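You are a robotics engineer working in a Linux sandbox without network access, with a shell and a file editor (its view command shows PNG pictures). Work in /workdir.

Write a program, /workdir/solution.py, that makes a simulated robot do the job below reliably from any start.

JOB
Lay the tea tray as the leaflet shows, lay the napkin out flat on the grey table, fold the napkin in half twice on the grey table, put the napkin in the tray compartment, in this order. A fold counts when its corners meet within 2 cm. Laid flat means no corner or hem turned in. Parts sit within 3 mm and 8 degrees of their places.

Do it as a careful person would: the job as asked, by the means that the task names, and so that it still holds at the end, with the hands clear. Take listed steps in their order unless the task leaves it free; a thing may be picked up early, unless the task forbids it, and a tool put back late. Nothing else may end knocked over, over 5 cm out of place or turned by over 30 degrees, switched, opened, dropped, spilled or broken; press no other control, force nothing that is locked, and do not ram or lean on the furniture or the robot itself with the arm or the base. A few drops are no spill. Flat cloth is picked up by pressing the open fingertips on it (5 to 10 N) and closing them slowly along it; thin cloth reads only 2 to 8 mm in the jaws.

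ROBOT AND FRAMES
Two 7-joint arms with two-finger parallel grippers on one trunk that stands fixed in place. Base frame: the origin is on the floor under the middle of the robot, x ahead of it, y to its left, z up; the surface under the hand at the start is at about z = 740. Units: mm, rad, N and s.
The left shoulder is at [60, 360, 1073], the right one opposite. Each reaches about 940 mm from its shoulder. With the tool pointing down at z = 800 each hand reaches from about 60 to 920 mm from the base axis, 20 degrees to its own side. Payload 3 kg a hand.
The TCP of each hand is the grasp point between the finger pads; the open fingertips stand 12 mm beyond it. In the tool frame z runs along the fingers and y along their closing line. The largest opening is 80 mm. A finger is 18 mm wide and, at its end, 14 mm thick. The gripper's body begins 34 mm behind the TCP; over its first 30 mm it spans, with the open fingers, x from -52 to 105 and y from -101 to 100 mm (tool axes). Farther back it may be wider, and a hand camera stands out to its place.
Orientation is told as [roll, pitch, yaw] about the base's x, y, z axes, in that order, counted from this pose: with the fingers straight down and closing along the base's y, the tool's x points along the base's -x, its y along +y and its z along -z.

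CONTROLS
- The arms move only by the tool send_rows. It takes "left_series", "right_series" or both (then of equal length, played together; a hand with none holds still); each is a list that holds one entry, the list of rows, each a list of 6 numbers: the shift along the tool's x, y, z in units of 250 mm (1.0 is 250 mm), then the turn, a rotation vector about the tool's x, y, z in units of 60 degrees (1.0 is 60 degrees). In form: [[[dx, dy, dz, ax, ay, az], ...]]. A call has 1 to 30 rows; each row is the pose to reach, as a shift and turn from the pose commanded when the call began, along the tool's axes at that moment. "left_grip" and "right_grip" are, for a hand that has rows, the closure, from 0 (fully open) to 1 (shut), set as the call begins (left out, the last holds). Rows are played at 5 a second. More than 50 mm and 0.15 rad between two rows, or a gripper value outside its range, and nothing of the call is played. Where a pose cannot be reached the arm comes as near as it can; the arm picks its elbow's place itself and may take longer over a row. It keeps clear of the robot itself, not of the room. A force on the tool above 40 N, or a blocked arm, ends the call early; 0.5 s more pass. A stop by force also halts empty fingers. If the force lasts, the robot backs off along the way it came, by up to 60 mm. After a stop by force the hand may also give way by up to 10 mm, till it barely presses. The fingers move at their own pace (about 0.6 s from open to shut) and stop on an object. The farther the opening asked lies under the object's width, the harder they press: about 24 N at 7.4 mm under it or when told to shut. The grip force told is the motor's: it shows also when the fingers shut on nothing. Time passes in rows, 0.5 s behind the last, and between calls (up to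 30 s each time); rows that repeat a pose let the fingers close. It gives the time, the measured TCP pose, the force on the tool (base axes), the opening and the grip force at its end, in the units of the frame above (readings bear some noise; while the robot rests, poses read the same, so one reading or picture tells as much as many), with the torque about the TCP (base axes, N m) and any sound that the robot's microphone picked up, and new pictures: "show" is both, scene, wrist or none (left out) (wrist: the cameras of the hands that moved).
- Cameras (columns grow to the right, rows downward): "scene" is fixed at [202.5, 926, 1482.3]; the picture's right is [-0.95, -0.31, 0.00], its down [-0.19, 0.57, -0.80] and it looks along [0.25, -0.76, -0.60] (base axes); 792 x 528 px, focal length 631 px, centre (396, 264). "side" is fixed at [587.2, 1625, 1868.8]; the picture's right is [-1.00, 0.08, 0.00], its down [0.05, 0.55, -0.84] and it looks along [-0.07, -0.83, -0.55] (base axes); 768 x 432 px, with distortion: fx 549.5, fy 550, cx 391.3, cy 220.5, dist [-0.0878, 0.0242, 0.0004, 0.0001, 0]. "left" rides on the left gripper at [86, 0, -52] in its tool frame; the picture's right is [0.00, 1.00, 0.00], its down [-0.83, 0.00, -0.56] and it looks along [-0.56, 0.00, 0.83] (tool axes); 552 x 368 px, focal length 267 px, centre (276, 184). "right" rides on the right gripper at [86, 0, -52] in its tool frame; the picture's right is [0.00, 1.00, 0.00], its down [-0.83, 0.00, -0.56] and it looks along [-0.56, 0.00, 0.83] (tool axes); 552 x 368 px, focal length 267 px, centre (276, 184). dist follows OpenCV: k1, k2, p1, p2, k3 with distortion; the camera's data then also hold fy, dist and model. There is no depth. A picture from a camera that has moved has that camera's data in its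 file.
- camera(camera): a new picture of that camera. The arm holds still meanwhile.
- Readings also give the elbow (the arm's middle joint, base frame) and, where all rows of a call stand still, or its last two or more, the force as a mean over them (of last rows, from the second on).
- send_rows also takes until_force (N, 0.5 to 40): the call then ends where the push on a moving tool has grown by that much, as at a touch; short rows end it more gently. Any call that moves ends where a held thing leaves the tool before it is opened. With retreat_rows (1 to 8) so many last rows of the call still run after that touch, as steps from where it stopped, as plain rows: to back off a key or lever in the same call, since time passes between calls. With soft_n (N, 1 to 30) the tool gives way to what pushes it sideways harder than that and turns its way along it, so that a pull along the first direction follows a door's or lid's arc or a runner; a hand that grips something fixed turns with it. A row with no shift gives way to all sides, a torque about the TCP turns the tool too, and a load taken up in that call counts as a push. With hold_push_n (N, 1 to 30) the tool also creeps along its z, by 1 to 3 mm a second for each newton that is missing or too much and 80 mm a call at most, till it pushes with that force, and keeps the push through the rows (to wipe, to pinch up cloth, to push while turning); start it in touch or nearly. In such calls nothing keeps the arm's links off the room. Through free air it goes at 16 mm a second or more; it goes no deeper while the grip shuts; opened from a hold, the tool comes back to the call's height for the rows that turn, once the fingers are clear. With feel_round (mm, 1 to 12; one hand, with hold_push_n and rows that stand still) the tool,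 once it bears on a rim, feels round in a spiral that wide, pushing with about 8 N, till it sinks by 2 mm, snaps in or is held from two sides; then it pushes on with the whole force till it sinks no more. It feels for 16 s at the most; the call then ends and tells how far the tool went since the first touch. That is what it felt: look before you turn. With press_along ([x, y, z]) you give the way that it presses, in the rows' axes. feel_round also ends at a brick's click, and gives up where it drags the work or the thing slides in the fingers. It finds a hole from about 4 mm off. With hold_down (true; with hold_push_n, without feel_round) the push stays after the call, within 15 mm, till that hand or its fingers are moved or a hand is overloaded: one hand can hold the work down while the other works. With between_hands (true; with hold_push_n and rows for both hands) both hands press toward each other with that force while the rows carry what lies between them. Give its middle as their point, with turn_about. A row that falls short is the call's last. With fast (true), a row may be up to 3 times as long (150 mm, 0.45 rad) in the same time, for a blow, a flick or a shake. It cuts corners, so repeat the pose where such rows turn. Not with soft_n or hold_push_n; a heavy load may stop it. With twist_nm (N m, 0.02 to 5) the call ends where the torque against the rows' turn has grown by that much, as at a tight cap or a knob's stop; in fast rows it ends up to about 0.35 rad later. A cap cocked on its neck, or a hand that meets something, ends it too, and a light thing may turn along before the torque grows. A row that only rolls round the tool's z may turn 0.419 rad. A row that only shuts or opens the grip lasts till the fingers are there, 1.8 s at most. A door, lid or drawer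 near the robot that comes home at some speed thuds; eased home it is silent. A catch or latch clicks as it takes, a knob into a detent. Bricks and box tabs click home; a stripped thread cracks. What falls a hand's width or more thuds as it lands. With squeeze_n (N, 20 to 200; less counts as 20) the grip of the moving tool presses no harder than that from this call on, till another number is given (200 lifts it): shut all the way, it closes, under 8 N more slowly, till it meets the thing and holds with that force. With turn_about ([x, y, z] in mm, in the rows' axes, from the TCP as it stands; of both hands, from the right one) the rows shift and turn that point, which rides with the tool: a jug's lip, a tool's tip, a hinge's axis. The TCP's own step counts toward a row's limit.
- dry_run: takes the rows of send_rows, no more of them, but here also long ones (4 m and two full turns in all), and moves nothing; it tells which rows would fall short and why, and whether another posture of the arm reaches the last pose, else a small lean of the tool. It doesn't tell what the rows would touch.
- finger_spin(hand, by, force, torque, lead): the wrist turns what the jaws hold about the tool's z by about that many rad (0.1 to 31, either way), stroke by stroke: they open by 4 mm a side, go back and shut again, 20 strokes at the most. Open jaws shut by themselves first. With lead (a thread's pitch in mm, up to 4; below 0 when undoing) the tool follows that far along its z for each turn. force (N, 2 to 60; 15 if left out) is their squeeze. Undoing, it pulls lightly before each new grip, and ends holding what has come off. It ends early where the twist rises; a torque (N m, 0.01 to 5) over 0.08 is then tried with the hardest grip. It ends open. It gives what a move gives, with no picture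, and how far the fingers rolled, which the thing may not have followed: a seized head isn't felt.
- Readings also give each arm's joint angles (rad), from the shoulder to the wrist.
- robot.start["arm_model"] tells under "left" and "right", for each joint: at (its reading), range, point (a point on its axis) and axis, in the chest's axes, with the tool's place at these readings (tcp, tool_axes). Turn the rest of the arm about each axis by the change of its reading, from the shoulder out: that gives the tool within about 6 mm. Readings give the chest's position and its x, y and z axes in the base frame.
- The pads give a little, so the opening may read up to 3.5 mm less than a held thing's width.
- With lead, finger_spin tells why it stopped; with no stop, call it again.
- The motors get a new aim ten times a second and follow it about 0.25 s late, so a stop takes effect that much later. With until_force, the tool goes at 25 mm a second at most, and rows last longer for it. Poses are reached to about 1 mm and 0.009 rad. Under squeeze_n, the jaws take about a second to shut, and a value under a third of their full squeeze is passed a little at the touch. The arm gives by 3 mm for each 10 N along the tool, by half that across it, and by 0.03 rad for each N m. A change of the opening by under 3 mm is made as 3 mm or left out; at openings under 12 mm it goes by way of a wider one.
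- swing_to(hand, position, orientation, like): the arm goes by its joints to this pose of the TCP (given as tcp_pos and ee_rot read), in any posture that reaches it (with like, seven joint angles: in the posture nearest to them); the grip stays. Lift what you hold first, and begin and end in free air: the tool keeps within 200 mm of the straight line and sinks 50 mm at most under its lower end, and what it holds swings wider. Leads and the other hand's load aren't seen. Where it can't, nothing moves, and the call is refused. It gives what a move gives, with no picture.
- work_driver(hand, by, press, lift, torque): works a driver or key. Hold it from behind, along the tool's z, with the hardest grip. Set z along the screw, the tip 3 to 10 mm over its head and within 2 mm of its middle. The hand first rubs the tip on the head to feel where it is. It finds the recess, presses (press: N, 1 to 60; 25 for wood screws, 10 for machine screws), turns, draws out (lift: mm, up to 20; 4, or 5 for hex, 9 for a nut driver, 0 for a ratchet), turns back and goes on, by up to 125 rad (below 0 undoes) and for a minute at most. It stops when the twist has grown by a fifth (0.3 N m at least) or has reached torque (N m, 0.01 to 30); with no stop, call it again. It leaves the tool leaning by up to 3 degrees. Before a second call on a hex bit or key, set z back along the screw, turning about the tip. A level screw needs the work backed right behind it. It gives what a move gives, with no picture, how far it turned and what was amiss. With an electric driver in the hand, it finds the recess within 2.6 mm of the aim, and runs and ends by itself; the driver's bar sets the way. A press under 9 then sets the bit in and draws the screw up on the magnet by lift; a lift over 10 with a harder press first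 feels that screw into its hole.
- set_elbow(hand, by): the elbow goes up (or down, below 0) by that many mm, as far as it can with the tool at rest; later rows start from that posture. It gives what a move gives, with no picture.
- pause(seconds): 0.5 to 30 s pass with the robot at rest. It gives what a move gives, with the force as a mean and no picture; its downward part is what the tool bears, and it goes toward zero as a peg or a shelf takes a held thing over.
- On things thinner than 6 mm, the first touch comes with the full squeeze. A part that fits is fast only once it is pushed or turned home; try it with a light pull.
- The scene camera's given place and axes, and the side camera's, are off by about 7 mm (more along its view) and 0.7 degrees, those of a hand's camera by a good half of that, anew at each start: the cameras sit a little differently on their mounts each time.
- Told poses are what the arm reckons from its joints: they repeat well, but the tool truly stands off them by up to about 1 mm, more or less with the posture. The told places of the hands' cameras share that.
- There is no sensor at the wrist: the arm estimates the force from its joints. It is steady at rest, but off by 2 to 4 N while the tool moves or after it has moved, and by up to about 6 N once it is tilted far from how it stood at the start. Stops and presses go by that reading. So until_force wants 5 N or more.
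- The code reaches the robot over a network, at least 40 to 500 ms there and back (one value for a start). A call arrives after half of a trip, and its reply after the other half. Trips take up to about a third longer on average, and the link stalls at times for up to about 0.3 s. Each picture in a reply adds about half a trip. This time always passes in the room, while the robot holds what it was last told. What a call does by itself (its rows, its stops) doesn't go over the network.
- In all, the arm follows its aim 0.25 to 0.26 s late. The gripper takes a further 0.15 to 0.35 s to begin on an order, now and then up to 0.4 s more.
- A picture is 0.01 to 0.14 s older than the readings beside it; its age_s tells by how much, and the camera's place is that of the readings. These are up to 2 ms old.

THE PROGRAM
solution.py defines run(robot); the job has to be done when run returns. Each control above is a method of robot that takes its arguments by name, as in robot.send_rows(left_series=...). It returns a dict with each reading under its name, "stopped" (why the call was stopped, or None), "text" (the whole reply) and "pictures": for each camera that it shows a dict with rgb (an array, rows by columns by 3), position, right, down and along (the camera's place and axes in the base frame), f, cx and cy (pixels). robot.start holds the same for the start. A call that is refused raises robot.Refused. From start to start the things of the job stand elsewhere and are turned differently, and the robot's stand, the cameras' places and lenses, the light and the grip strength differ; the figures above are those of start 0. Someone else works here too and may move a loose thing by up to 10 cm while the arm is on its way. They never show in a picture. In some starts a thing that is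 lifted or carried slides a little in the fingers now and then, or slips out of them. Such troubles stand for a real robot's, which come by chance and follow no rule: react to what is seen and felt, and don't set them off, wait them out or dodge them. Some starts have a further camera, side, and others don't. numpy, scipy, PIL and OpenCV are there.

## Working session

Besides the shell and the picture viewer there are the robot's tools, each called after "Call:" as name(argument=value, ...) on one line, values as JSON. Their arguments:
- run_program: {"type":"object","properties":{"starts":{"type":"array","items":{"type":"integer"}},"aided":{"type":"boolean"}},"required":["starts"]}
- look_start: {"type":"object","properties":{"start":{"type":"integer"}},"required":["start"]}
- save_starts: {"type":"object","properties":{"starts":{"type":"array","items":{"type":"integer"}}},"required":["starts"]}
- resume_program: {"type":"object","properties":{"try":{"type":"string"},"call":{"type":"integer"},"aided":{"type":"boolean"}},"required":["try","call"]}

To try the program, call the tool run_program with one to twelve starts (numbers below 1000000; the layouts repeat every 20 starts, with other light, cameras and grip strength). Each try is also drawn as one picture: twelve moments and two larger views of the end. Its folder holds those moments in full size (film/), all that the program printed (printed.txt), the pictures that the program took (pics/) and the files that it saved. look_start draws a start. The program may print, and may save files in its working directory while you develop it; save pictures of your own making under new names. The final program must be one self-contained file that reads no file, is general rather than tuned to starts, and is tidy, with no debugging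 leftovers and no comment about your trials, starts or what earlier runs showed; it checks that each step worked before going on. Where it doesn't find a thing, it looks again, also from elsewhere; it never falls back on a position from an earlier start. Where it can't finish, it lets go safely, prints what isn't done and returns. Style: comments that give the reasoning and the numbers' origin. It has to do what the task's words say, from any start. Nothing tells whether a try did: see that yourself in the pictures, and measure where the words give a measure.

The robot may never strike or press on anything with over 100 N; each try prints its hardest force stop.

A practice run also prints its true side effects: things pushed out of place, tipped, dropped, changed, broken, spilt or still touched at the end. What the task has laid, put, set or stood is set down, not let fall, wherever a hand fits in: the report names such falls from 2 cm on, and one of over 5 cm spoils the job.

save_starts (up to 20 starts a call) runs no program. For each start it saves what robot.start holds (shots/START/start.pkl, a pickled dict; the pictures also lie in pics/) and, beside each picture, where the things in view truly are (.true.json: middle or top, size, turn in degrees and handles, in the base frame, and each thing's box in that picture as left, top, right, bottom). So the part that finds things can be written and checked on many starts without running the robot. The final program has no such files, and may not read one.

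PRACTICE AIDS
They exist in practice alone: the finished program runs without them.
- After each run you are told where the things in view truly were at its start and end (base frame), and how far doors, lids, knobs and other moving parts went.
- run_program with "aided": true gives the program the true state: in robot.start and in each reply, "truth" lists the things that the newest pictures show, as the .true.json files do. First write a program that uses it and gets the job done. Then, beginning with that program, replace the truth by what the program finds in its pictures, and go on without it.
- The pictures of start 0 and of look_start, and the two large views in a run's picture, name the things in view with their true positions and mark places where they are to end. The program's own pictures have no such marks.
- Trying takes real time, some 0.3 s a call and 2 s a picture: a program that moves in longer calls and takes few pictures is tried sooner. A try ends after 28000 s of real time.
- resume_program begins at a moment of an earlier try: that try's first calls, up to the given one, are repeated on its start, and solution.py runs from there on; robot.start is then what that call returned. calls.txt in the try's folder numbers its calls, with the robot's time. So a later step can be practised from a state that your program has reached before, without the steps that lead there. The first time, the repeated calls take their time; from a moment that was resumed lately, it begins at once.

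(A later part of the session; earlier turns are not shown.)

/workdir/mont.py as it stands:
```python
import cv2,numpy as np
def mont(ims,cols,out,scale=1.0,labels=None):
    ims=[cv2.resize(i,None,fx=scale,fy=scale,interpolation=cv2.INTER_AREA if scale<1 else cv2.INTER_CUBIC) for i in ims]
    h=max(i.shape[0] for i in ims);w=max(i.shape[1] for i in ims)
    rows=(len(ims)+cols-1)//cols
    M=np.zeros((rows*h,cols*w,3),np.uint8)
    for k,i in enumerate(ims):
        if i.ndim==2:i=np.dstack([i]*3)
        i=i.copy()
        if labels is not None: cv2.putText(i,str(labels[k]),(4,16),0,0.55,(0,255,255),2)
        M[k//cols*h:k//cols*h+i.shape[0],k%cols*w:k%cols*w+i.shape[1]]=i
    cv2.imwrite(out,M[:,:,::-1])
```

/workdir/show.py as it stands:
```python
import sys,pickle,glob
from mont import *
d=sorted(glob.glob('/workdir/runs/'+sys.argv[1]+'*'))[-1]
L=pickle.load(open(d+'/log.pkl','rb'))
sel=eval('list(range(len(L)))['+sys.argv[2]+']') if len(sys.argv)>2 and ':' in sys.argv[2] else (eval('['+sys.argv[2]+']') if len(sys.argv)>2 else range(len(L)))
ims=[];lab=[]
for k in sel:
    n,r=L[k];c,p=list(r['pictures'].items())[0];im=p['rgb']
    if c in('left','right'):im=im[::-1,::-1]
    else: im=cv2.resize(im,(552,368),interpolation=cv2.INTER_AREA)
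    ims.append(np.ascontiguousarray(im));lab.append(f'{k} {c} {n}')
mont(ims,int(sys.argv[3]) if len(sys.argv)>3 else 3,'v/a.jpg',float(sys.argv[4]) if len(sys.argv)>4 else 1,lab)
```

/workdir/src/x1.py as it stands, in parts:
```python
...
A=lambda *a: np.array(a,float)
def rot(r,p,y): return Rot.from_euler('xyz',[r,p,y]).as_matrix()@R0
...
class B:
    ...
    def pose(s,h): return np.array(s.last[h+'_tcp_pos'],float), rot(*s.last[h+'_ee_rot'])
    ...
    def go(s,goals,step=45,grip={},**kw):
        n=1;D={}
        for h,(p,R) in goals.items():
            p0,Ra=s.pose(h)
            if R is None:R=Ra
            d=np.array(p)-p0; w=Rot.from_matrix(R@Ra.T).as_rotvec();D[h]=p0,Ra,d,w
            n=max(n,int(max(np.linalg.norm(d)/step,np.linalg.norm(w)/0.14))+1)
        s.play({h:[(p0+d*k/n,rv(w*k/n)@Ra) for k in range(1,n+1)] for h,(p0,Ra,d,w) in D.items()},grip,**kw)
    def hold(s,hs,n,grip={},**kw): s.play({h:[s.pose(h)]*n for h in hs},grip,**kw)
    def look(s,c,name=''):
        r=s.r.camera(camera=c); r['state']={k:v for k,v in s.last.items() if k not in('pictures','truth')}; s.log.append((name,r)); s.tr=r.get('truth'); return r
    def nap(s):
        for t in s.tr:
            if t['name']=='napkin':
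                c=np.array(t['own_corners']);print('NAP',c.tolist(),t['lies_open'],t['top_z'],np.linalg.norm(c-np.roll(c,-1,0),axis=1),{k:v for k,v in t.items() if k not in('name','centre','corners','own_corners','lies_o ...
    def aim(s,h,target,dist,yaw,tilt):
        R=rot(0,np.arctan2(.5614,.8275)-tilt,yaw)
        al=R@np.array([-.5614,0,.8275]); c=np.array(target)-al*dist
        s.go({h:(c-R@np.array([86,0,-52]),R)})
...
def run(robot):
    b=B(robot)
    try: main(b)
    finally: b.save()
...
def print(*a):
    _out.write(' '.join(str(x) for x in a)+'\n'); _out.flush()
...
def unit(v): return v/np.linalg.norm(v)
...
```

Call:
resume_program(try="004_start3", call=29, aided=true)

```text
start 3: the program ran to its end; ended at 76 s after 31 calls; force stops 0; side effects: none; picture: runs/006_start3/film.png
truly, at the start (base frame, mm): tea tray middle [483.0, -212.0, 752.0], turned -173.0 degrees; clay teapot middle [591.0, 406.0, 779.0], turned -15.0 degrees; tea infuser middle [464.0, 343.0, 773.0], turned 162.0 degrees; teapot lid middle [561.0, 522.0, 761.0], turned -18.0 degrees; cup saucer middle [360.0, 383.0, 756.0], turned 175.0 degrees; tea cup middle [359.0, 509.0, 769.0], turned 139.0 degrees; napkin middle [467.0, 115.0, 760.0], its own corners [[383.0, 98.0, 741.0], [424.0, 194.0, 741.0], [499.0, 193.0, 741.0], [505.0, 2.0, 741.0]], 25% lying open; grey table top [585.0, 58.0, 740.0], turned 90.0 degrees; tray compartment top [476.0, -158.0, 748.0], turned -173.0 degrees; leaflet middle [790.0, 18.0, 873.0], turned -89.0 degrees
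truly, at the end (base frame, mm): tea tray middle [483.0, -212.0, 752.0], turned -173.0 degrees; clay teapot middle [591.0, 406.0, 779.0], turned -15.0 degrees; tea infuser middle [464.0, 343.0, 773.0], turned 162.0 degrees; teapot lid middle [561.0, 522.0, 761.0], turned -18.0 degrees; cup saucer middle [360.0, 383.0, 756.0], turned 175.0 degrees; tea cup middle [359.0, 509.0, 769.0], turned 139.0 degrees; napkin middle [463.0, 2.0, 753.0], its own corners [[517.0, 11.0, 741.0], [484.0, 70.0, 743.0], [574.0, -45.0, 762.0], [286.0, -33.0, 741.0]], 36% lying open; grey table top [585.0, 58.0, 740.0], turned 90.0 degrees; tray compartment top [476.0, -158.0, 748.0], turned -173.0 degrees; white parts board middle [473.0, 427.0, 744.0], turned -93.0 degrees
```

```bash
cd /workdir; python3 show.py 006 1: 4 0.8; cat runs/006*/out.txt | cut -c1-150 | tail -42
```

```text
NAP [[337.0, 104.0, 741.0], [471.0, 280.0, 742.0], [592.0, 238.0, 741.0], [620.0, -7.0, 742.0]] 0.65 778.0 [221.2 128.1 246.6 304. ] {}
l [362.3 115.4 920.7] err [-0.4  0.2  0.7] 0.005 w 40.3 F [-0.9, 3.3, 1.9] None 42.7 2.5
r [609.8  19.1 920. ] err [1.  0.4 0. ] 0.004 w 40.3 F [-0.1, -1.4, 0.1] None 42.7 2.5
l [362.8 114.9 830.1] err [ 0.1 -0.3  0.1] 0.005 w 36.5 F [-0.7, 2.0, 1.8] None 43.9 1.3
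r [608.9  18.3 831. ] err [ 0.1 -0.4  1. ] 0.006 w 36.5 F [0.4, -1.1, 0.4] None 43.9 1.3
l [363.7 114.8 758.1] err [ 1.  -0.4  0.1] 0.005 w 36.5 F [0.1, 2.2, 1.6] None 45.1 2.2
r [608.2  18.9 757.4] err [-0.6  0.2 -0.6] 0.005 w 36.5 F [-0.5, -1.0, 0.1] None 45.1 2.2
l [363.4 114.6 754. ] err [-0.3 -0.2 -4.1] 0.002 w 36.5 F [-1.1, 1.5, 2.3] None 46.5 4.0
r [609.5  19.3 753.6] err [ 1.3  0.4 -3.8] 0.009 w 36.5 F [-0.8, -0.8, 6.8] None 46.5 4.0
l [363.5 114.8 753.6] err [ 0.1  0.2 -0.4] 0.002 w 0.0 F [-0.5, 2.1, 5.9] None 52.8 17.6
r [609.3  19.5 754.1] err [-0.2  0.2  0.5] 0.007 w 2.7 F [-1.5, -0.4, 7.7] None 52.8 17.6
l [ 519.8  230.8 1079.1] err [-0.2  0.8 -0.9] 0.006 w 0.0 F [-1.0, 1.9, -0.4] None 55.8 10.8
r [ 521.1   -8.8 1075.9] err [ 1.1  1.2 -4.1] 0.006 w 2.7 F [1.0, -1.6, -2.0] None 55.8 10.8
l [ 649.   234.1 1059.9] err [-1.  -0.9 -0.1] 0.005 w 0.0 F [-1.0, 1.1, 1.7] None 57.4 5.8
r [ 649.8  -14.6 1060.6] err [-0.2  0.4  0.6] 0.007 w 2.7 F [-1.2, -0.3, 0.2] None 57.4 5.8
l [ 651.1  238.  1060.1] err [1.1 0.  0.1] 0.007 w 0.0 F [-1.8, 0.7, 0.5] None 58.2 2.6
r [ 649.9  -17.8 1060.8] err [-0.1  0.2  0.8] 0.007 w 2.7 F [-0.8, -0.5, 0.8] None 58.2 2.6
l [ 649.1  240.6 1060.2] err [-0.9 -0.4  0.2] 0.005 w 0.0 F [-0.4, -0.4, 0.7] None 59.1 3.2
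r [ 649.8  -21.  1059.4] err [-0.2  0.  -0.6] 0.006 w 2.7 F [0.4, -0.7, 0.3] None 59.1 3.2
l [ 650.1  245.1 1058.7] err [ 0.1  1.1 -1.3] 0.007 w 0.0 F [-1.6, 0.2, 1.3] None 59.9 2.4
r [ 650.3  -24.1 1059.8] err [ 0.3 -0.1 -0.2] 0.006 w 2.7 F [0.6, -0.7, 0.3] None 59.9 2.4
l [ 650.   246.6 1060.8] err [ 0.  -0.4  0.8] 0.01 w 0.0 F [-1.2, 1.4, 0.8] None 60.7 2.7
r [ 649.9  -26.9 1060.4] err [-0.1  0.1  0.4] 0.01 w 2.7 F [-0.6, -0.5, -0.1] None 60.7 2.7
l [ 650.1  250.2 1060.6] err [0.1 0.2 0.6] 0.006 w 0.0 F [-1.6, -0.6, 0.5] None 61.5 2.2
r [ 650.3  -30.5 1059.9] err [ 0.3 -0.5 -0.1] 0.008 w 2.7 F [0.3, -0.7, 0.0] None 61.5 2.2
NAP [[605.0, 28.0, 791.0], [573.0, 62.0, 742.0], [628.0, -56.0, 767.0], [629.0, -28.0, 1045.0]] 0.15 1069.0 [ 67.7 132.6 279.4 261.2] {}
l [ 600.3  248.  1019.4] err [ 0.3  0.  -0.6] 0.007 w 0.0 F [-0.5, 1.5, 1.3] None 63.0 4.3
r [ 599.8  -28.2 1019.8] err [-0.2 -0.2 -0.2] 0.003 w 2.7 F [0.5, -1.8, -1.5] None 63.0 4.3
l [329.6 247.8 770.5] err [-0.4 -0.2  0.5] 0.005 w 0.0 F [-0.2, 1.1, 1.5] None 66.2 15.2
r [330.2 -27.4 769.3] err [ 0.2  0.6 -0.7] 0.004 w 2.7 F [0.7, 0.6, -0.1] None 66.2 15.2
l [299.7 248.3 758.2] err [-0.3  0.3  0.2] 0.008 w 0.0 F [0.6, 1.8, 0.6] None 67.2 4.3
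r [299.8 -28.1 758.4] err [-0.2 -0.1  0.4] 0.004 w 2.7 F [0.9, 0.0, -0.1] None 67.2 4.3
NAP [[518.0, 11.0, 741.0], [485.0, 69.0, 743.0], [576.0, -45.0, 763.0], [279.0, -26.0, 743.0]] 0.36 779.0 [ 66.8 147.2 298.3 241.9] {}
l [300.2 248.3 755.9] err [ 0.5  0.  -2.3] 0.003 w 0.0 F [-0.7, 1.8, 1.6] None 69.3 5.6
r [300.3 -27.8 754.2] err [ 0.5  0.3 -4.2] 0.002 w 2.7 F [-0.7, -1.9, 4.4] None 69.3 5.6
l [300.2 248.3 755.9] err [0. 0. 0.] 0.0 w 36.1 F [-0.7, 1.7, 1.5] None 71.5 7.1
r [300.3 -27.8 754.7] err [0.  0.  0.5] 0.0 w 35.3 F [0.2, -1.2, 0.1] None 71.5 7.1
NAP [[517.0, 11.0, 741.0], [484.0, 70.0, 743.0], [574.0, -45.0, 762.0], [288.0, -29.0, 741.0]] 0.35 779.0 [ 67.6 147.3 287.2 232.5] {}
l [299.2 249.1 900.5] err [ -0.8   1.1 -49.5] 0.004 w 36.1 F [-2.0, 1.5, -0.5] None 75.2 8.3
r [ 298.8 -109.2  907.9] err [ -1.2  18.8 -42.1] 0.008 w 35.3 F [0.8, -1.5, 0.2] None 75.2 8.3
l [300.3 248.2 899.7] err [-191.7  138.2  -99. ] 2.379 w 36.1 F [-0.7, 0.9, -1.1] None 76.0 1.4
NAP [[517.0, 11.0, 741.0], [484.0, 70.0, 743.0], [574.0, -45.0, 762.0], [286.0, -33.0, 741.0]] 0.36 779.0 [ 67.6 147.3 289.  235.2] {}
```

View /workdir/v/a.jpg

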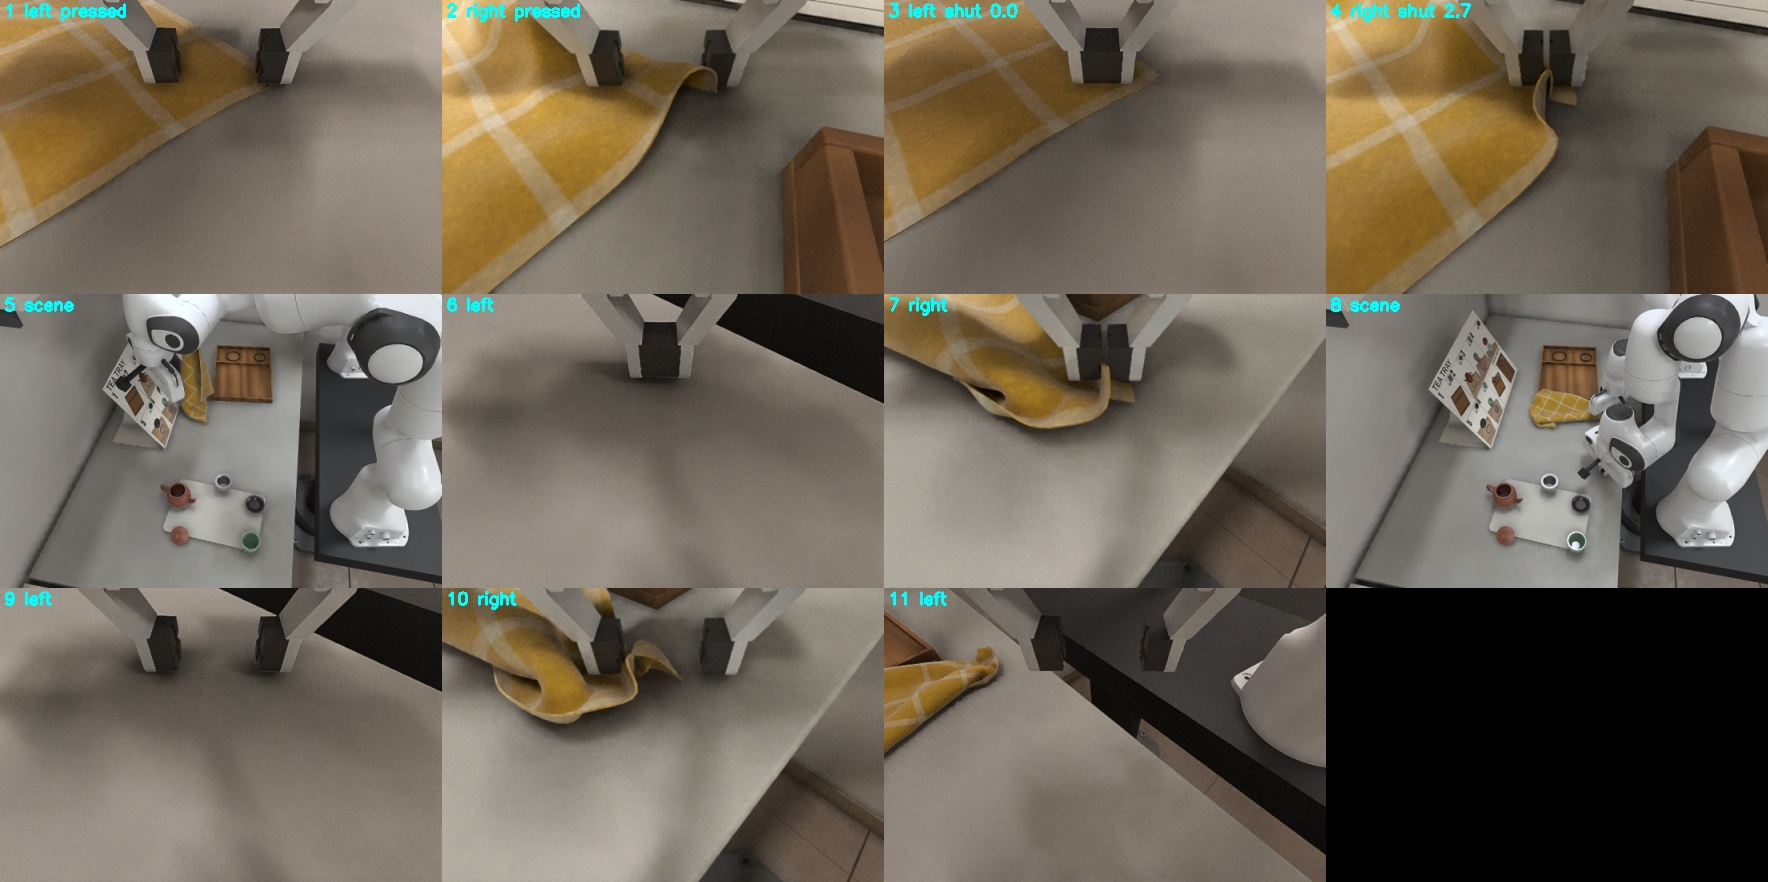

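```bash
cd /workdir; python3 -c "
import pickle
L=pickle.load(open('runs/006_start3/log.pkl','rb'))
print(L[-1][1]['state']['text']); print([k for k in L[-1][1]['state']])
print(L[-2][1]['state']['left_joint angles'],L[-2][1]['state']['right_joint angles'])"
cat >> src/x1.py <<'E'
def pinch2(b,G,w,push=8,look=True):
    b.go({h:(A(*p[:2],800),R) for h,(p,R) in G.items()},grip={h:w for h in G})
    b.go({h:(A(*p[:2],757),R) for h,(p,R) in G.items()})
    for h in G:
        for k in range(3):
            b.hold([h],4,hold_push_n=push)
            if b.last[h+'_force'][2]>push-1.5: break
        if look: b.look(h,'pressed')
    b.hold(list(G),2,grip={h:0 for h in G},hold_push_n=push)
    for h in G: b.look(h,f'shut {b.last[h+"_width"]}')
    return all(b.last[h+'_width']>0.5 for h in G)
E
cat src/x1.py - > solution.py <<'E'
def main(b):
    b.look('scene'); c=b.nap()
    u=unit((c[3]-c[0])[:2]); v=A(-u[1],u[0]); a=np.arctan2(u[1],u[0])
    G={L:(c[0,:2]+unit(u+v)*30,rot(0,0,a+45*D-90*D)),Rr:(c[3,:2]+unit(v-u)*28,rot(0,0,a+135*D-90*D))}
    b.go({h:(A(*p,920),R) for h,(p,R) in G.items()})
    if not pinch2(b,G,40): return
    RL,RR=rot(0,0,-135*D),rot(0,0,-45*D); y=110
    b.go({L:(A(520,y+120,1080),RL),Rr:(A(520,y-120,1080),RR)},step=40)
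    for d in (125,128,131,134,137,140):
        b.go({L:(A(650,y+d,1060),RL),Rr:(A(650,y-d,1060),RR)},step=30)
        if b.last['right_force'][1]-b.last['left_force'][1]>6: break
    b.look('scene');b.nap()
    d-=2
    b.go({L:(A(620,y+d,1020),RL),Rr:(A(620,y-d,1020),RR)},step=30)
    b.go({L:(A(380,y+d,770),RL),Rr:(A(380,y-d,770),RR)},step=30)
    b.go({L:(A(340,y+d,758),RL),Rr:(A(340,y-d,758),RR)},step=30)
    b.look(L);b.look(Rr);b.look('scene');b.nap()
    for h in (L,Rr): b.hold([h],5,hold_push_n=7)
    b.hold([L,Rr],3,grip={L:40,Rr:40})
    b.look(L);b.look(Rr);b.nap()
    b.go({L:(A(340,y+d,790),RL),Rr:(A(340,y-d,790),RR)})
    b.go({L:(A(450,y+d,950),RL),Rr:(A(450,y-d-150,950),RR)})
    b.aim(L,[480,y,740],350,0,0)
    b.look(L);b.nap()
E
```

```text
clock: 76.0
left_tcp_pos: [300.3, 248.2, 899.7]
left_ee_rot: [0.002, 0.001, -2.341]
left_force: [-0.7, 0.9, -1.1]
left_torque: [-0.17, 0.0, 0.07]
left_width: 36.1
left_grip_force: 0.0
left_joint angles: [2.025, 0.155, -1.686, 2.606, -2.854, -0.571, 0.894]
left_elbow: [116.2, 287.8, 1387.1]
left hand out of reach, approached as far as the arm can: row 1 (row 1: joint 5, 6 at its end (1 is at the shoulder); short by 13.0 mm and 0.122 rad)
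right_tcp_pos: [299.3, -109.4, 907.9]
right_ee_rot: [0.004, 0.0, -0.791]
right_force: [0.5, -1.7, 0.4]
right_torque: [0.07, 0.09, -0.13]
right_width: 35.3
right_grip_force: 0.1
right_joint angles: [0.791, -0.293, 0.021, 2.889, 0.01, 0.543, 1.592]
right_elbow: [50.1, -368.0, 1399.2]
left joints allow a turn about the tool's z of: [4.538, -1.222]
chest position: [-0.0, 0.0, 1073.0]
chest axes: [[1.0, 0.0, 0.0], [0.0, 1.0, 0.0], [0.0, 0.0, 1.0]]
['stopped', 'text', 'clock', 'left_tcp_pos', 'left_ee_rot', 'left_force', 'left_torque', 'left_width', 'left_grip_force', 'left_joint angles', 'left_elbow', 'left hand out of reach, approached as far as the arm can', 'right_tcp_pos', 'right_ee_rot', 'right_force', 'right_torque', 'right_width', 'right_grip_force', 'right_joint angles', 'right_elbow', "left joints allow a turn about the tool's z of", 'chest position', 'chest axes']
[0.578, 0.278, -0.251, 3.032, -0.405, -0.166, -1.618] [0.915, 0.391, 0.016, 2.635, -0.066, 0.119, 1.78]
```

Call:
resume_program(try="004_start3", call=29, aided=true)

```text
start 3: the program ran to its end; ended at 84 s after 35 calls; force stops 0; side effects: none; picture: runs/007_start3/film.png
truly, at the start (base frame, mm): tea tray middle [483.0, -212.0, 752.0], turned -173.0 degrees; clay teapot middle [591.0, 406.0, 779.0], turned -15.0 degrees; tea infuser middle [464.0, 343.0, 773.0], turned 162.0 degrees; teapot lid middle [561.0, 522.0, 761.0], turned -18.0 degrees; cup saucer middle [360.0, 383.0, 756.0], turned 175.0 degrees; tea cup middle [359.0, 509.0, 769.0], turned 139.0 degrees; napkin middle [467.0, 115.0, 760.0], its own corners [[383.0, 98.0, 741.0], [424.0, 194.0, 741.0], [499.0, 193.0, 741.0], [505.0, 2.0, 741.0]], 25% lying open; grey table top [585.0, 58.0, 740.0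], turned 90.0 degrees; tray compartment top [476.0, -158.0, 748.0], turned -173.0 degrees; leaflet middle [790.0, 18.0, 873.0], turned -89.0 degrees
truly, at the end (base frame, mm): tea tray middle [483.0, -212.0, 752.0], turned -173.0 degrees; clay teapot middle [591.0, 406.0, 779.0], turned -15.0 degrees; tea infuser middle [464.0, 343.0, 773.0], turned 162.0 degrees; teapot lid middle [561.0, 522.0, 761.0], turned -18.0 degrees; cup saucer middle [360.0, 383.0, 756.0], turned 175.0 degrees; tea cup middle [359.0, 509.0, 769.0], turned 139.0 degrees; napkin middle [497.0, 1.0, 753.0], its own corners [[549.0, 42.0, 742.0], [520.0, 71.0, 743.0], [606.0, -48.0, 760.0], [318.0, -45.0, 743.0]], 33% lying open; grey table top [585.0, 58.0, 740.0], turned 90.0 degrees; tray compartment top [476.0, -158.0, 748.0], turned -173.0 degrees; leaflet middle [790.0, 18.0, 873.0], turned -89.0 degrees; white parts board middle [473.0, 427.0, 744.0], turned -93.0 degrees
```

```bash
cd /workdir; python3 show.py 007 1: 4 0.8; cat runs/007*/out.txt | cut -c1-150 | sed 's/err \[[^]]*\]//' | tail -44
```

```text
l [364.7 116.2 920.2]  0.003 w 40.3 F [-0.8, 3.2, 2.4] None 42.7 2.2
r [609.5  18.8 920. ]  0.004 w 40.3 F [-0.1, -1.4, -0.2] None 42.7 2.2
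l [364.6 116.  799.9]  0.005 w 40.3 F [-0.9, 3.1, 1.1] None 44.1 1.5
r [609.7  17.8 800.1]  0.002 w 40.3 F [1.0, -1.1, -0.4] None 44.1 1.5
l [363.9 116.4 757.7]  0.005 w 40.3 F [0.5, 2.1, 2.1] None 44.9 1.8
r [608.2  20.9 759. ]  0.005 w 40.3 F [-0.7, -0.1, 1.3] None 44.9 1.8
l [364.5 115.8 753.5]  0.003 w 40.3 F [-0.3, 2.8, 6.3] None 46.4 4.1
l [364.6 115.7 753.5]  0.002 w 40.3 F [-0.2, 1.7, 7.8] None 47.8 4.6
r [608.6  19.3 753.7]  0.005 w 40.3 F [-1.4, -1.0, 7.1] None 49.4 4.4
l [364.3 115.6 753.5]  0.01 w 1.9 F [-0.3, 0.4, 7.7] None 55.4 18.5
r [608.6  20.4 753.8]  0.009 w 2.7 F [0.7, 0.6, 8.0] None 55.4 18.5
l [ 521.4  228.3 1077.8]  0.006 w 0.0 F [-2.4, 0.8, 0.3] None 58.6 12.9
r [ 519.8  -10.6 1076.5]  0.008 w 2.7 F [1.3, -1.0, 0.4] None 58.6 12.9
l [ 649.4  234.8 1059.5]  0.006 w 0.0 F [-1.4, 1.5, 0.4] None 60.3 5.0
r [ 650.8  -15.1 1060.6]  0.002 w 2.7 F [0.6, 0.2, 0.9] None 60.3 5.0
l [ 650.8  238.9 1059. ]  0.006 w 0.0 F [0.7, 0.2, 0.5] None 61.1 2.4
r [ 650.3  -18.3 1059.6]  0.003 w 2.7 F [0.4, 0.0, 0.3] None 61.1 2.4
l [ 650.6  240.5 1060.1]  0.004 w 0.0 F [-0.8, 1.6, 0.5] None 61.9 2.2
r [ 649.8  -21.1 1060. ]  0.003 w 2.7 F [1.2, -0.4, 0.2] None 61.9 2.2
l [ 649.4  243.8 1060.4]  0.004 w 0.0 F [-1.1, 0.0, 1.8] None 62.8 2.2
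r [ 649.9  -23.6 1060. ]  0.003 w 2.7 F [0.9, -0.2, -0.3] None 62.8 2.2
l [ 650.2  246.6 1060.4]  0.005 w 0.0 F [-1.1, 0.5, 1.3] None 63.6 2.1
r [ 649.8  -26.9 1059.9]  0.003 w 2.7 F [0.9, 0.3, -1.0] None 63.6 2.1
l [ 650.   251.  1059.9]  0.005 w 0.0 F [-2.3, -1.2, 0.1] None 64.4 1.6
r [ 650.4  -30.1 1059.9]  0.012 w 2.7 F [1.2, -0.1, -0.8] None 64.4 1.6
NAP [[615.0, 17.0, 792.0], [574.0, 60.0, 741.0], [629.0, -65.0, 781.0], [634.0, -32.0, 1044.0]] 0.16 1063.0 [ 78.3 142.3 265.1 257.4] {}
l [ 619.6  247.7 1019.5]  0.004 w 0.0 F [0.0, 1.6, 1.6] None 65.6 4.1
r [ 619.4  -27.6 1020.3]  0.006 w 2.7 F [0.1, 0.2, -0.2] None 65.6 4.1
l [378.2 247.3 771.1]  0.004 w 0.0 F [-0.3, 1.0, 1.8] None 68.7 12.1
r [379.4 -28.  770.1]  0.004 w 2.7 F [0.1, -0.8, 0.2] None 68.7 12.1
l [341.1 248.2 758.5]  0.005 w 0.0 F [0.8, 1.0, 0.9] None 69.7 3.8
r [340.5 -28.3 758.3]  0.005 w 2.7 F [0.5, -0.4, -0.1] None 69.7 3.8
NAP [[551.0, 42.0, 742.0], [522.0, 71.0, 743.0], [609.0, -49.0, 755.0], [326.0, -32.0, 745.0]] 0.33 778.0 [ 41.  148.7 283.7 236.9] {}
l [341.1 247.9 754.3]  0.002 w 0.0 F [-0.9, 0.2, 1.2] None 71.9 5.7
r [340.9 -27.8 754.8]  0.004 w 2.7 F [0.3, -0.9, 6.8] None 73.5 5.8
l [341.1 248.  754.3]  0.0 w 39.9 F [-1.0, 0.2, 1.2] None 75.8 7.5
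r [341.  -27.7 755.1]  0.004 w 39.5 F [0.0, -1.2, -0.1] None 75.8 7.5
NAP [[549.0, 42.0, 742.0], [520.0, 71.0, 743.0], [606.0, -48.0, 760.0], [320.0, -42.0, 740.0]] 0.33 778.0 [ 41.  147.8 286.8 243.9] {}
l [339.5 248.3 789.6]  0.006 w 39.9 F [-2.6, 1.9, 1.3] None 77.3 4.0
r [339.4 -29.4 787.2]  0.007 w 39.5 F [0.3, -2.0, -0.7] None 77.3 4.0
l [451.  247.8 949.7]  0.006 w 39.9 F [-1.6, 0.6, -0.8] None 79.4 1.8
r [ 450.9 -177.2  949.1]  0.001 w 39.5 F [0.1, 0.1, 1.2] None 79.4 1.8
l [521.8 109.7 997.9]  0.006 w 39.9 F [-2.2, 1.7, 0.1] None 83.6 3.6
NAP [[549.0, 42.0, 742.0], [520.0, 71.0, 743.0], [606.0, -48.0, 760.0], [318.0, -45.0, 743.0]] 0.33 778.0 [ 41.  147.8 288.5 246.8] {}
```

View /workdir/v/a.jpg

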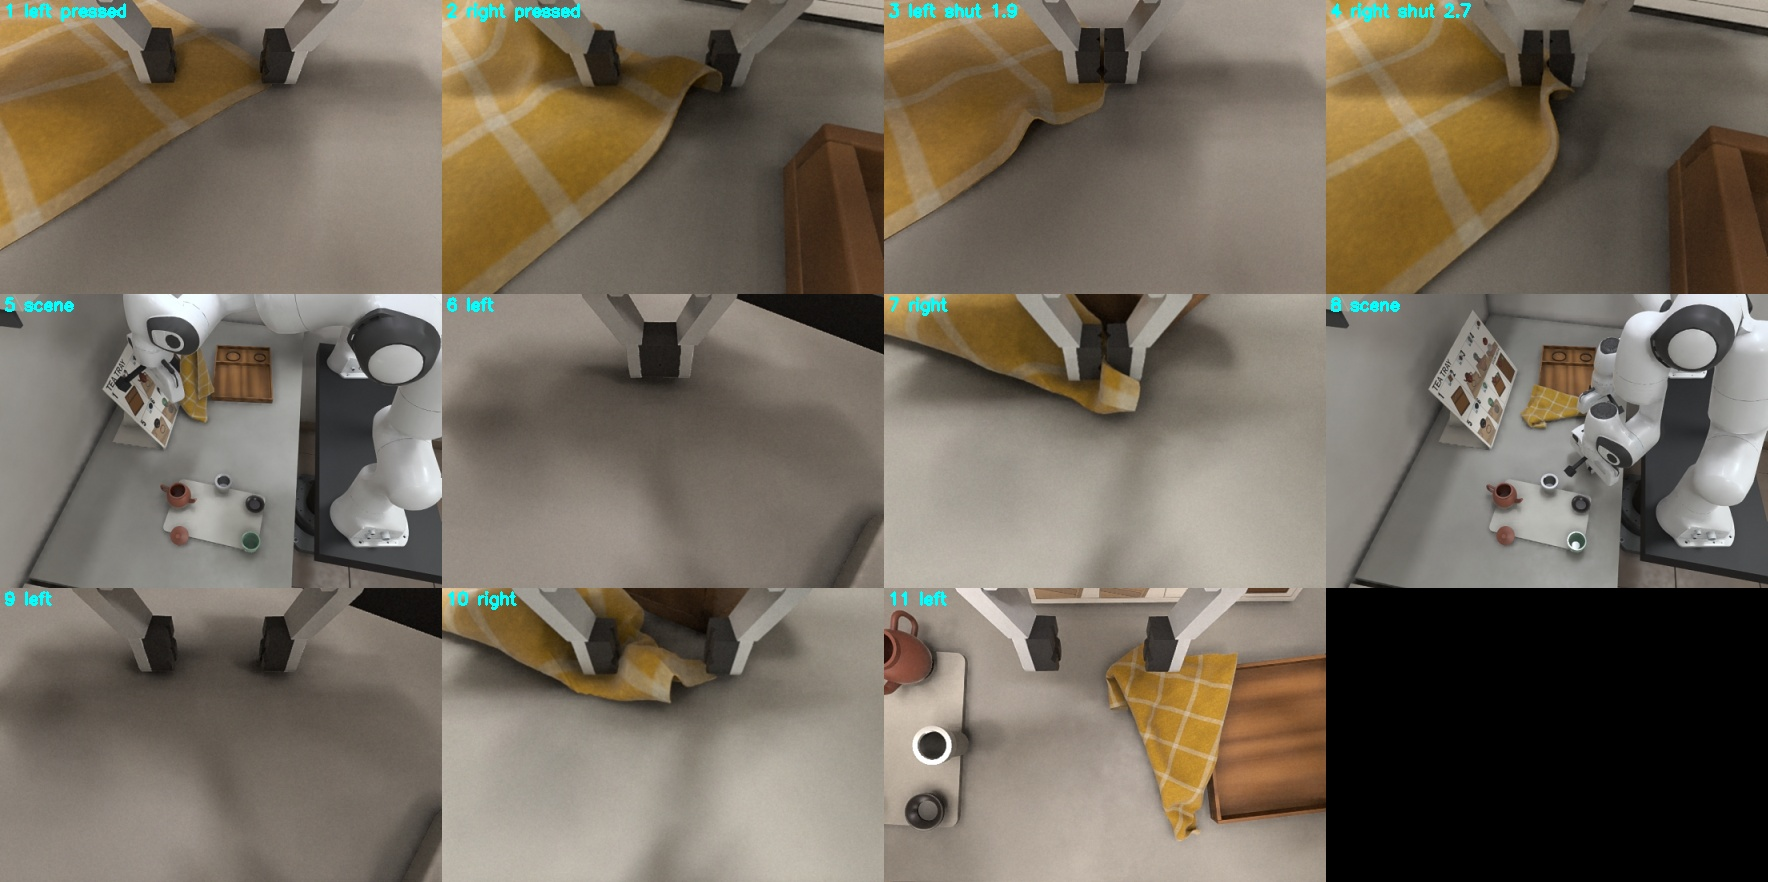

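```bash
cd /workdir; cat src/x1.py - > solution.py <<'E'
def main(b):
    print(time.ctime())
    k=int(os.path.basename(os.getcwd())[:3])-8
    b.look('scene'); c=b.nap()
    u=unit((c[3]-c[0])[:2]); v=A(-u[1],u[0]); a=np.arctan2(u[1],u[0])
    du,dv,ang,w=[(14,38,0,50),(30,30,-45,50),(28,28,45,44),(14,30,0,36)][k%4]
    G={L:(c[0,:2]+u*du+v*dv,rot(0,0,a+ang*D))}
    b.go({h:(A(*p,920),R) for h,(p,R) in G.items()})
    pinch2(b,G,w)
    for z in (790,900):
        b.go({h:(A(*p,z),R) for h,(p,R) in G.items()},step=30); b.look(L,f'up {b.last["left_width"]}');b.nap()
    print(time.ctime())
E
cat > multi.py <<'E'
import sys,subprocess,cv2,numpy as np
ims=[]
for r in sys.argv[1].split(','):
    subprocess.run(['python3','show.py',r]+sys.argv[2:]); ims.append(cv2.imread('v/a.jpg'))
cv2.imwrite('v/a.jpg',np.vstack(ims))
E
```

```text
(no output)
```

Call:
resume_program(try="004_start3", call=29, aided=true)

```text
start 3: the program ran to its end; ended at 54 s after 13 calls; force stops 0; side effects: te napkin is still touched; picture: runs/008_start3/film.png
truly, at the start (base frame, mm): tea tray middle [483.0, -212.0, 752.0], turned -173.0 degrees; clay teapot middle [591.0, 406.0, 779.0], turned -15.0 degrees; tea infuser middle [464.0, 343.0, 773.0], turned 162.0 degrees; teapot lid middle [561.0, 522.0, 761.0], turned -18.0 degrees; cup saucer middle [360.0, 383.0, 756.0], turned 175.0 degrees; tea cup middle [359.0, 509.0, 769.0], turned 139.0 degrees; napkin middle [467.0, 115.0, 760.0], its own corners [[383.0, 98.0, 741.0], [424.0, 194.0, 741.0], [499.0, 193.0, 741.0], [505.0, 2.0, 741.0]], 25% lying open; grey table top [585.0, 58.0, 740.0], turned 90.0 degrees; tray compartment top [476.0, -158.0, 748.0], turned -173.0 degrees; leaflet middle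 [790.0, 18.0, 873.0], turned -89.0 degrees
truly, at the end (base frame, mm): tea tray middle [483.0, -212.0, 752.0], turned -173.0 degrees; clay teapot middle [591.0, 406.0, 779.0], turned -15.0 degrees; tea infuser middle [464.0, 343.0, 773.0], turned 162.0 degrees; teapot lid middle [561.0, 522.0, 761.0], turned -18.0 degrees; cup saucer middle [360.0, 383.0, 756.0], turned 175.0 degrees; tea cup middle [359.0, 509.0, 769.0], turned 139.0 degrees; napkin middle [490.0, 165.0, 774.0], its own corners [[346.0, 133.0, 878.0], [422.0, 224.0, 742.0], [548.0, 222.0, 741.0], [541.0, -12.0, 751.0]], 48% lying open; grey table top [585.0, 58.0, 740.0], turned 90.0 degrees; tray compartment top [476.0, -158.0, 748.0], turned -173.0 degrees; leaflet middle [790.0, 18.0, 873.0], turned -89.0 degrees; white parts board middle [473.0, 427.0, 744.0], turned -93.0 degrees
```

Call:
resume_program(try="004_start3", call=29, aided=true)

```text
start 3: the program ran to its end; ended at 52 s after 12 calls; force stops 0; side effects: te napkin is still touched; picture: runs/009_start3/film.png
truly, at the start (base frame, mm): tea tray middle [483.0, -212.0, 752.0], turned -173.0 degrees; clay teapot middle [591.0, 406.0, 779.0], turned -15.0 degrees; tea infuser middle [464.0, 343.0, 773.0], turned 162.0 degrees; teapot lid middle [561.0, 522.0, 761.0], turned -18.0 degrees; cup saucer middle [360.0, 383.0, 756.0], turned 175.0 degrees; tea cup middle [359.0, 509.0, 769.0], turned 139.0 degrees; napkin middle [467.0, 115.0, 760.0], its own corners [[383.0, 98.0, 741.0], [424.0, 194.0, 741.0], [499.0, 193.0, 741.0], [505.0, 2.0, 741.0]], 25% lying open; grey table top [585.0, 58.0, 740.0], turned 90.0 degrees; tray compartment top [476.0, -158.0, 748.0], turned -173.0 degrees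; leaflet middle [790.0, 18.0, 873.0], turned -89.0 degrees
truly, at the end (base frame, mm): tea tray middle [483.0, -212.0, 752.0], turned -173.0 degrees; clay teapot middle [591.0, 406.0, 779.0], turned -15.0 degrees; tea infuser middle [464.0, 343.0, 773.0], turned 162.0 degrees; teapot lid middle [561.0, 522.0, 761.0], turned -18.0 degrees; cup saucer middle [360.0, 383.0, 756.0], turned 175.0 degrees; tea cup middle [359.0, 509.0, 769.0], turned 139.0 degrees; napkin middle [478.0, 155.0, 773.0], its own corners [[366.0, 117.0, 870.0], [415.0, 213.0, 742.0], [549.0, 214.0, 741.0], [532.0, -19.0, 751.0]], 46% lying open; grey table top [585.0, 58.0, 740.0], turned 90.0 degrees; tray compartment top [476.0, -158.0, 748.0], turned -173.0 degrees; leaflet middle [790.0, 18.0, 873.0], turned -89.0 degrees; white parts board middle [473.0, 427.0, 744.0], turned -93.0 degrees
```

Call:
resume_program(try="004_start3", call=29, aided=true)

```text
start 3: the program ran to its end; ended at 56 s after 14 calls; force stops 0; side effects: te napkin is still touched; picture: runs/010_start3/film.png
truly, at the start (base frame, mm): tea tray middle [483.0, -212.0, 752.0], turned -173.0 degrees; clay teapot middle [591.0, 406.0, 779.0], turned -15.0 degrees; tea infuser middle [464.0, 343.0, 773.0], turned 162.0 degrees; teapot lid middle [561.0, 522.0, 761.0], turned -18.0 degrees; cup saucer middle [360.0, 383.0, 756.0], turned 175.0 degrees; tea cup middle [359.0, 509.0, 769.0], turned 139.0 degrees; napkin middle [467.0, 115.0, 760.0], its own corners [[383.0, 98.0, 741.0], [424.0, 194.0, 741.0], [499.0, 193.0, 741.0], [505.0, 2.0, 741.0]], 25% lying open; grey table top [585.0, 58.0, 740.0], turned 90.0 degrees; tray compartment top [476.0, -158.0, 748.0], turned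 -173.0 degrees; leaflet middle [790.0, 18.0, 873.0], turned -89.0 degrees
truly, at the end (base frame, mm): tea tray middle [483.0, -212.0, 752.0], turned -173.0 degrees; clay teapot middle [591.0, 406.0, 779.0], turned -15.0 degrees; tea infuser middle [464.0, 343.0, 773.0], turned 162.0 degrees; teapot lid middle [561.0, 522.0, 761.0], turned -18.0 degrees; cup saucer middle [360.0, 383.0, 756.0], turned 175.0 degrees; tea cup middle [359.0, 509.0, 769.0], turned 139.0 degrees; napkin middle [493.0, 168.0, 778.0], its own corners [[337.0, 107.0, 901.0], [439.0, 225.0, 742.0], [553.0, 225.0, 741.0], [523.0, -11.0, 752.0]], 44% lying open; grey table top [585.0, 58.0, 740.0], turned 90.0 degrees; tray compartment top [476.0, -158.0, 748.0], turned -173.0 degrees; leaflet middle [790.0, 18.0, 873.0], turned -89.0 degrees; white parts board middle [473.0, 427.0, 744.0], turned -93.0 degrees
```

Call:
resume_program(try="004_start3", call=29, aided=true)

```text
start 3: the program ran to its end; ended at 53 s after 13 calls; force stops 0; side effects: te napkin is still touched; picture: runs/011_start3/film.png
truly, at the start (base frame, mm): tea tray middle [483.0, -212.0, 752.0], turned -173.0 degrees; clay teapot middle [591.0, 406.0, 779.0], turned -15.0 degrees; tea infuser middle [464.0, 343.0, 773.0], turned 162.0 degrees; teapot lid middle [561.0, 522.0, 761.0], turned -18.0 degrees; cup saucer middle [360.0, 383.0, 756.0], turned 175.0 degrees; tea cup middle [359.0, 509.0, 769.0], turned 139.0 degrees; napkin middle [467.0, 115.0, 760.0], its own corners [[383.0, 98.0, 741.0], [424.0, 194.0, 741.0], [499.0, 193.0, 741.0], [505.0, 2.0, 741.0]], 25% lying open; grey table top [585.0, 58.0, 740.0], turned 90.0 degrees; tray compartment top [476.0, -158.0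, 748.0], turned -173.0 degrees; leaflet middle [790.0, 18.0, 873.0], turned -89.0 degrees
truly, at the end (base frame, mm): tea tray middle [483.0, -212.0, 752.0], turned -173.0 degrees; clay teapot middle [591.0, 406.0, 779.0], turned -15.0 degrees; tea infuser middle [464.0, 343.0, 773.0], turned 162.0 degrees; teapot lid middle [561.0, 522.0, 761.0], turned -18.0 degrees; cup saucer middle [360.0, 383.0, 756.0], turned 175.0 degrees; tea cup middle [359.0, 509.0, 769.0], turned 139.0 degrees; napkin middle [481.0, 159.0, 777.0], its own corners [[344.0, 128.0, 877.0], [427.0, 214.0, 742.0], [538.0, 218.0, 741.0], [516.0, -15.0, 752.0]], 43% lying open; grey table top [585.0, 58.0, 740.0], turned 90.0 degrees; tray compartment top [476.0, -158.0, 748.0], turned -173.0 degrees; leaflet middle [790.0, 18.0, 873.0], turned -89.0 degrees; white parts board middle [473.0, 427.0, 744.0], turned -93.0 degrees
```

```bash
cd /workdir; ls runs; grep -h Dec runs/0{08,09,10,11}*/out.txt; python3 multi.py 008,009,010,011 1: 4 0.8
```

```text
002_start0
003_start3
004_start18
004_start2
004_start3
005_start3
006_start3
007_start3
008_start3
009_start3
010_start3
011_start3
Thu Dec 24 01:52:10 2026
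Thu Dec 24 01:52:48 2026
Thu Dec 24 01:53:22 2026
Thu Dec 24 01:53:50 2026
Thu Dec 24 01:54:22 2026
Thu Dec 24 01:55:07 2026
Thu Dec 24 01:55:43 2026
Thu Dec 24 01:56:18 2026
```

View /workdir/v/a.jpg

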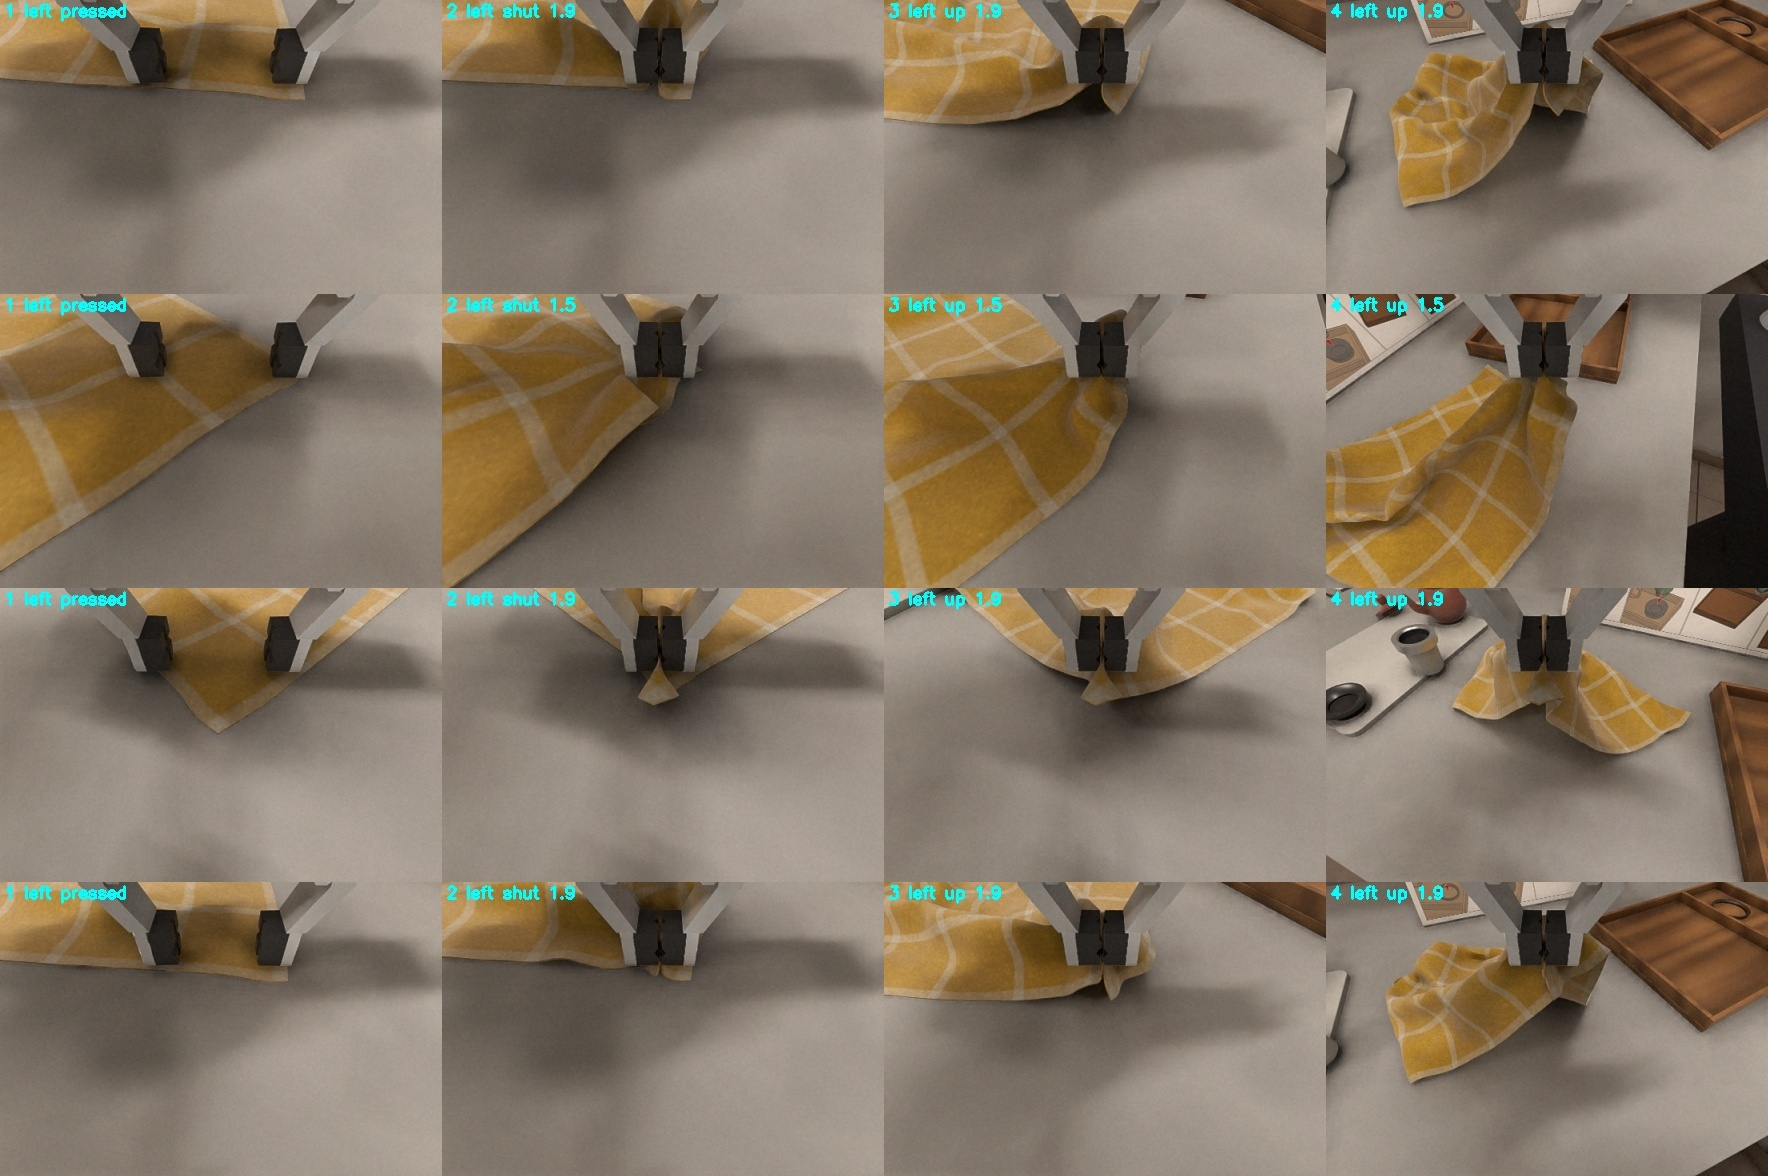

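```bash
cd /workdir
cat >> src/x1.py <<'E'
def shift(b,d,step=30,hs=(L,Rr)): b.go({h:(b.pose(h)[0]+A(*d),None) for h in hs},step=step)
def survey(b,m):
    shift(b,(0,0,40))
    p=b.pose(L)[0];q=b.pose(Rr)[0]
    b.go({L:(A(max(p[0],400),p[1]+60,900),None),Rr:(A(min(max(q[0],400),560),q[1]-80,930),None)})
    b.go({Rr:(A(450,-300,980),rot(0,0,0.5))})
    b.aim(L,[*m,740],360,0,0)
    b.look(L);return b.nap()
E
cat src/x1.py - > solution.py <<'E'
def main(b):
    b.look('scene'); c=b.nap()
    u=unit((c[3]-c[0])[:2]); v=A(-u[1],u[0]); a=np.arctan2(u[1],u[0])
    G={L:(c[0,:2]+unit(u+v)*37,rot(0,0,a+45*D)),Rr:(c[3,:2]+unit(v-u)*35,rot(0,0,a+135*D))}
    b.go({h:(A(*p,920),R) for h,(p,R) in G.items()})
    if not pinch2(b,G,44): return
    RL,RR=rot(0,0.2,-45*D),rot(0,0.2,45*D); y=110
    b.go({L:(A(520,y+110,1080),RL),Rr:(A(520,y-110,1080),RR)},step=30)
    for d in (113,116,119,122,125,128,131):
        b.go({L:(A(650,y+d,1060),RL),Rr:(A(650,y-d,1060),RR)},step=30)
        if b.last['right_force'][1]-b.last['left_force'][1]>5: break
    b.look('scene');b.nap()
    d-=2
    b.go({L:(A(630,y+d,1020),RL),Rr:(A(630,y-d,1020),RR)},step=30)
    b.go({L:(A(370,y+d,770),RL),Rr:(A(370,y-d,770),RR)},step=30)
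    b.go({L:(A(330,y+d,758),RL),Rr:(A(330,y-d,758),RR)},step=30)
    b.look(L);b.look(Rr);b.look('scene');b.nap()
    for h in (L,Rr): b.hold([h],5,hold_push_n=7)
    b.hold([L,Rr],3,grip={L:44,Rr:44})
    b.look(L);b.look(Rr);b.nap()
    survey(b,(460,y))
E
```

```text
(no output)
```

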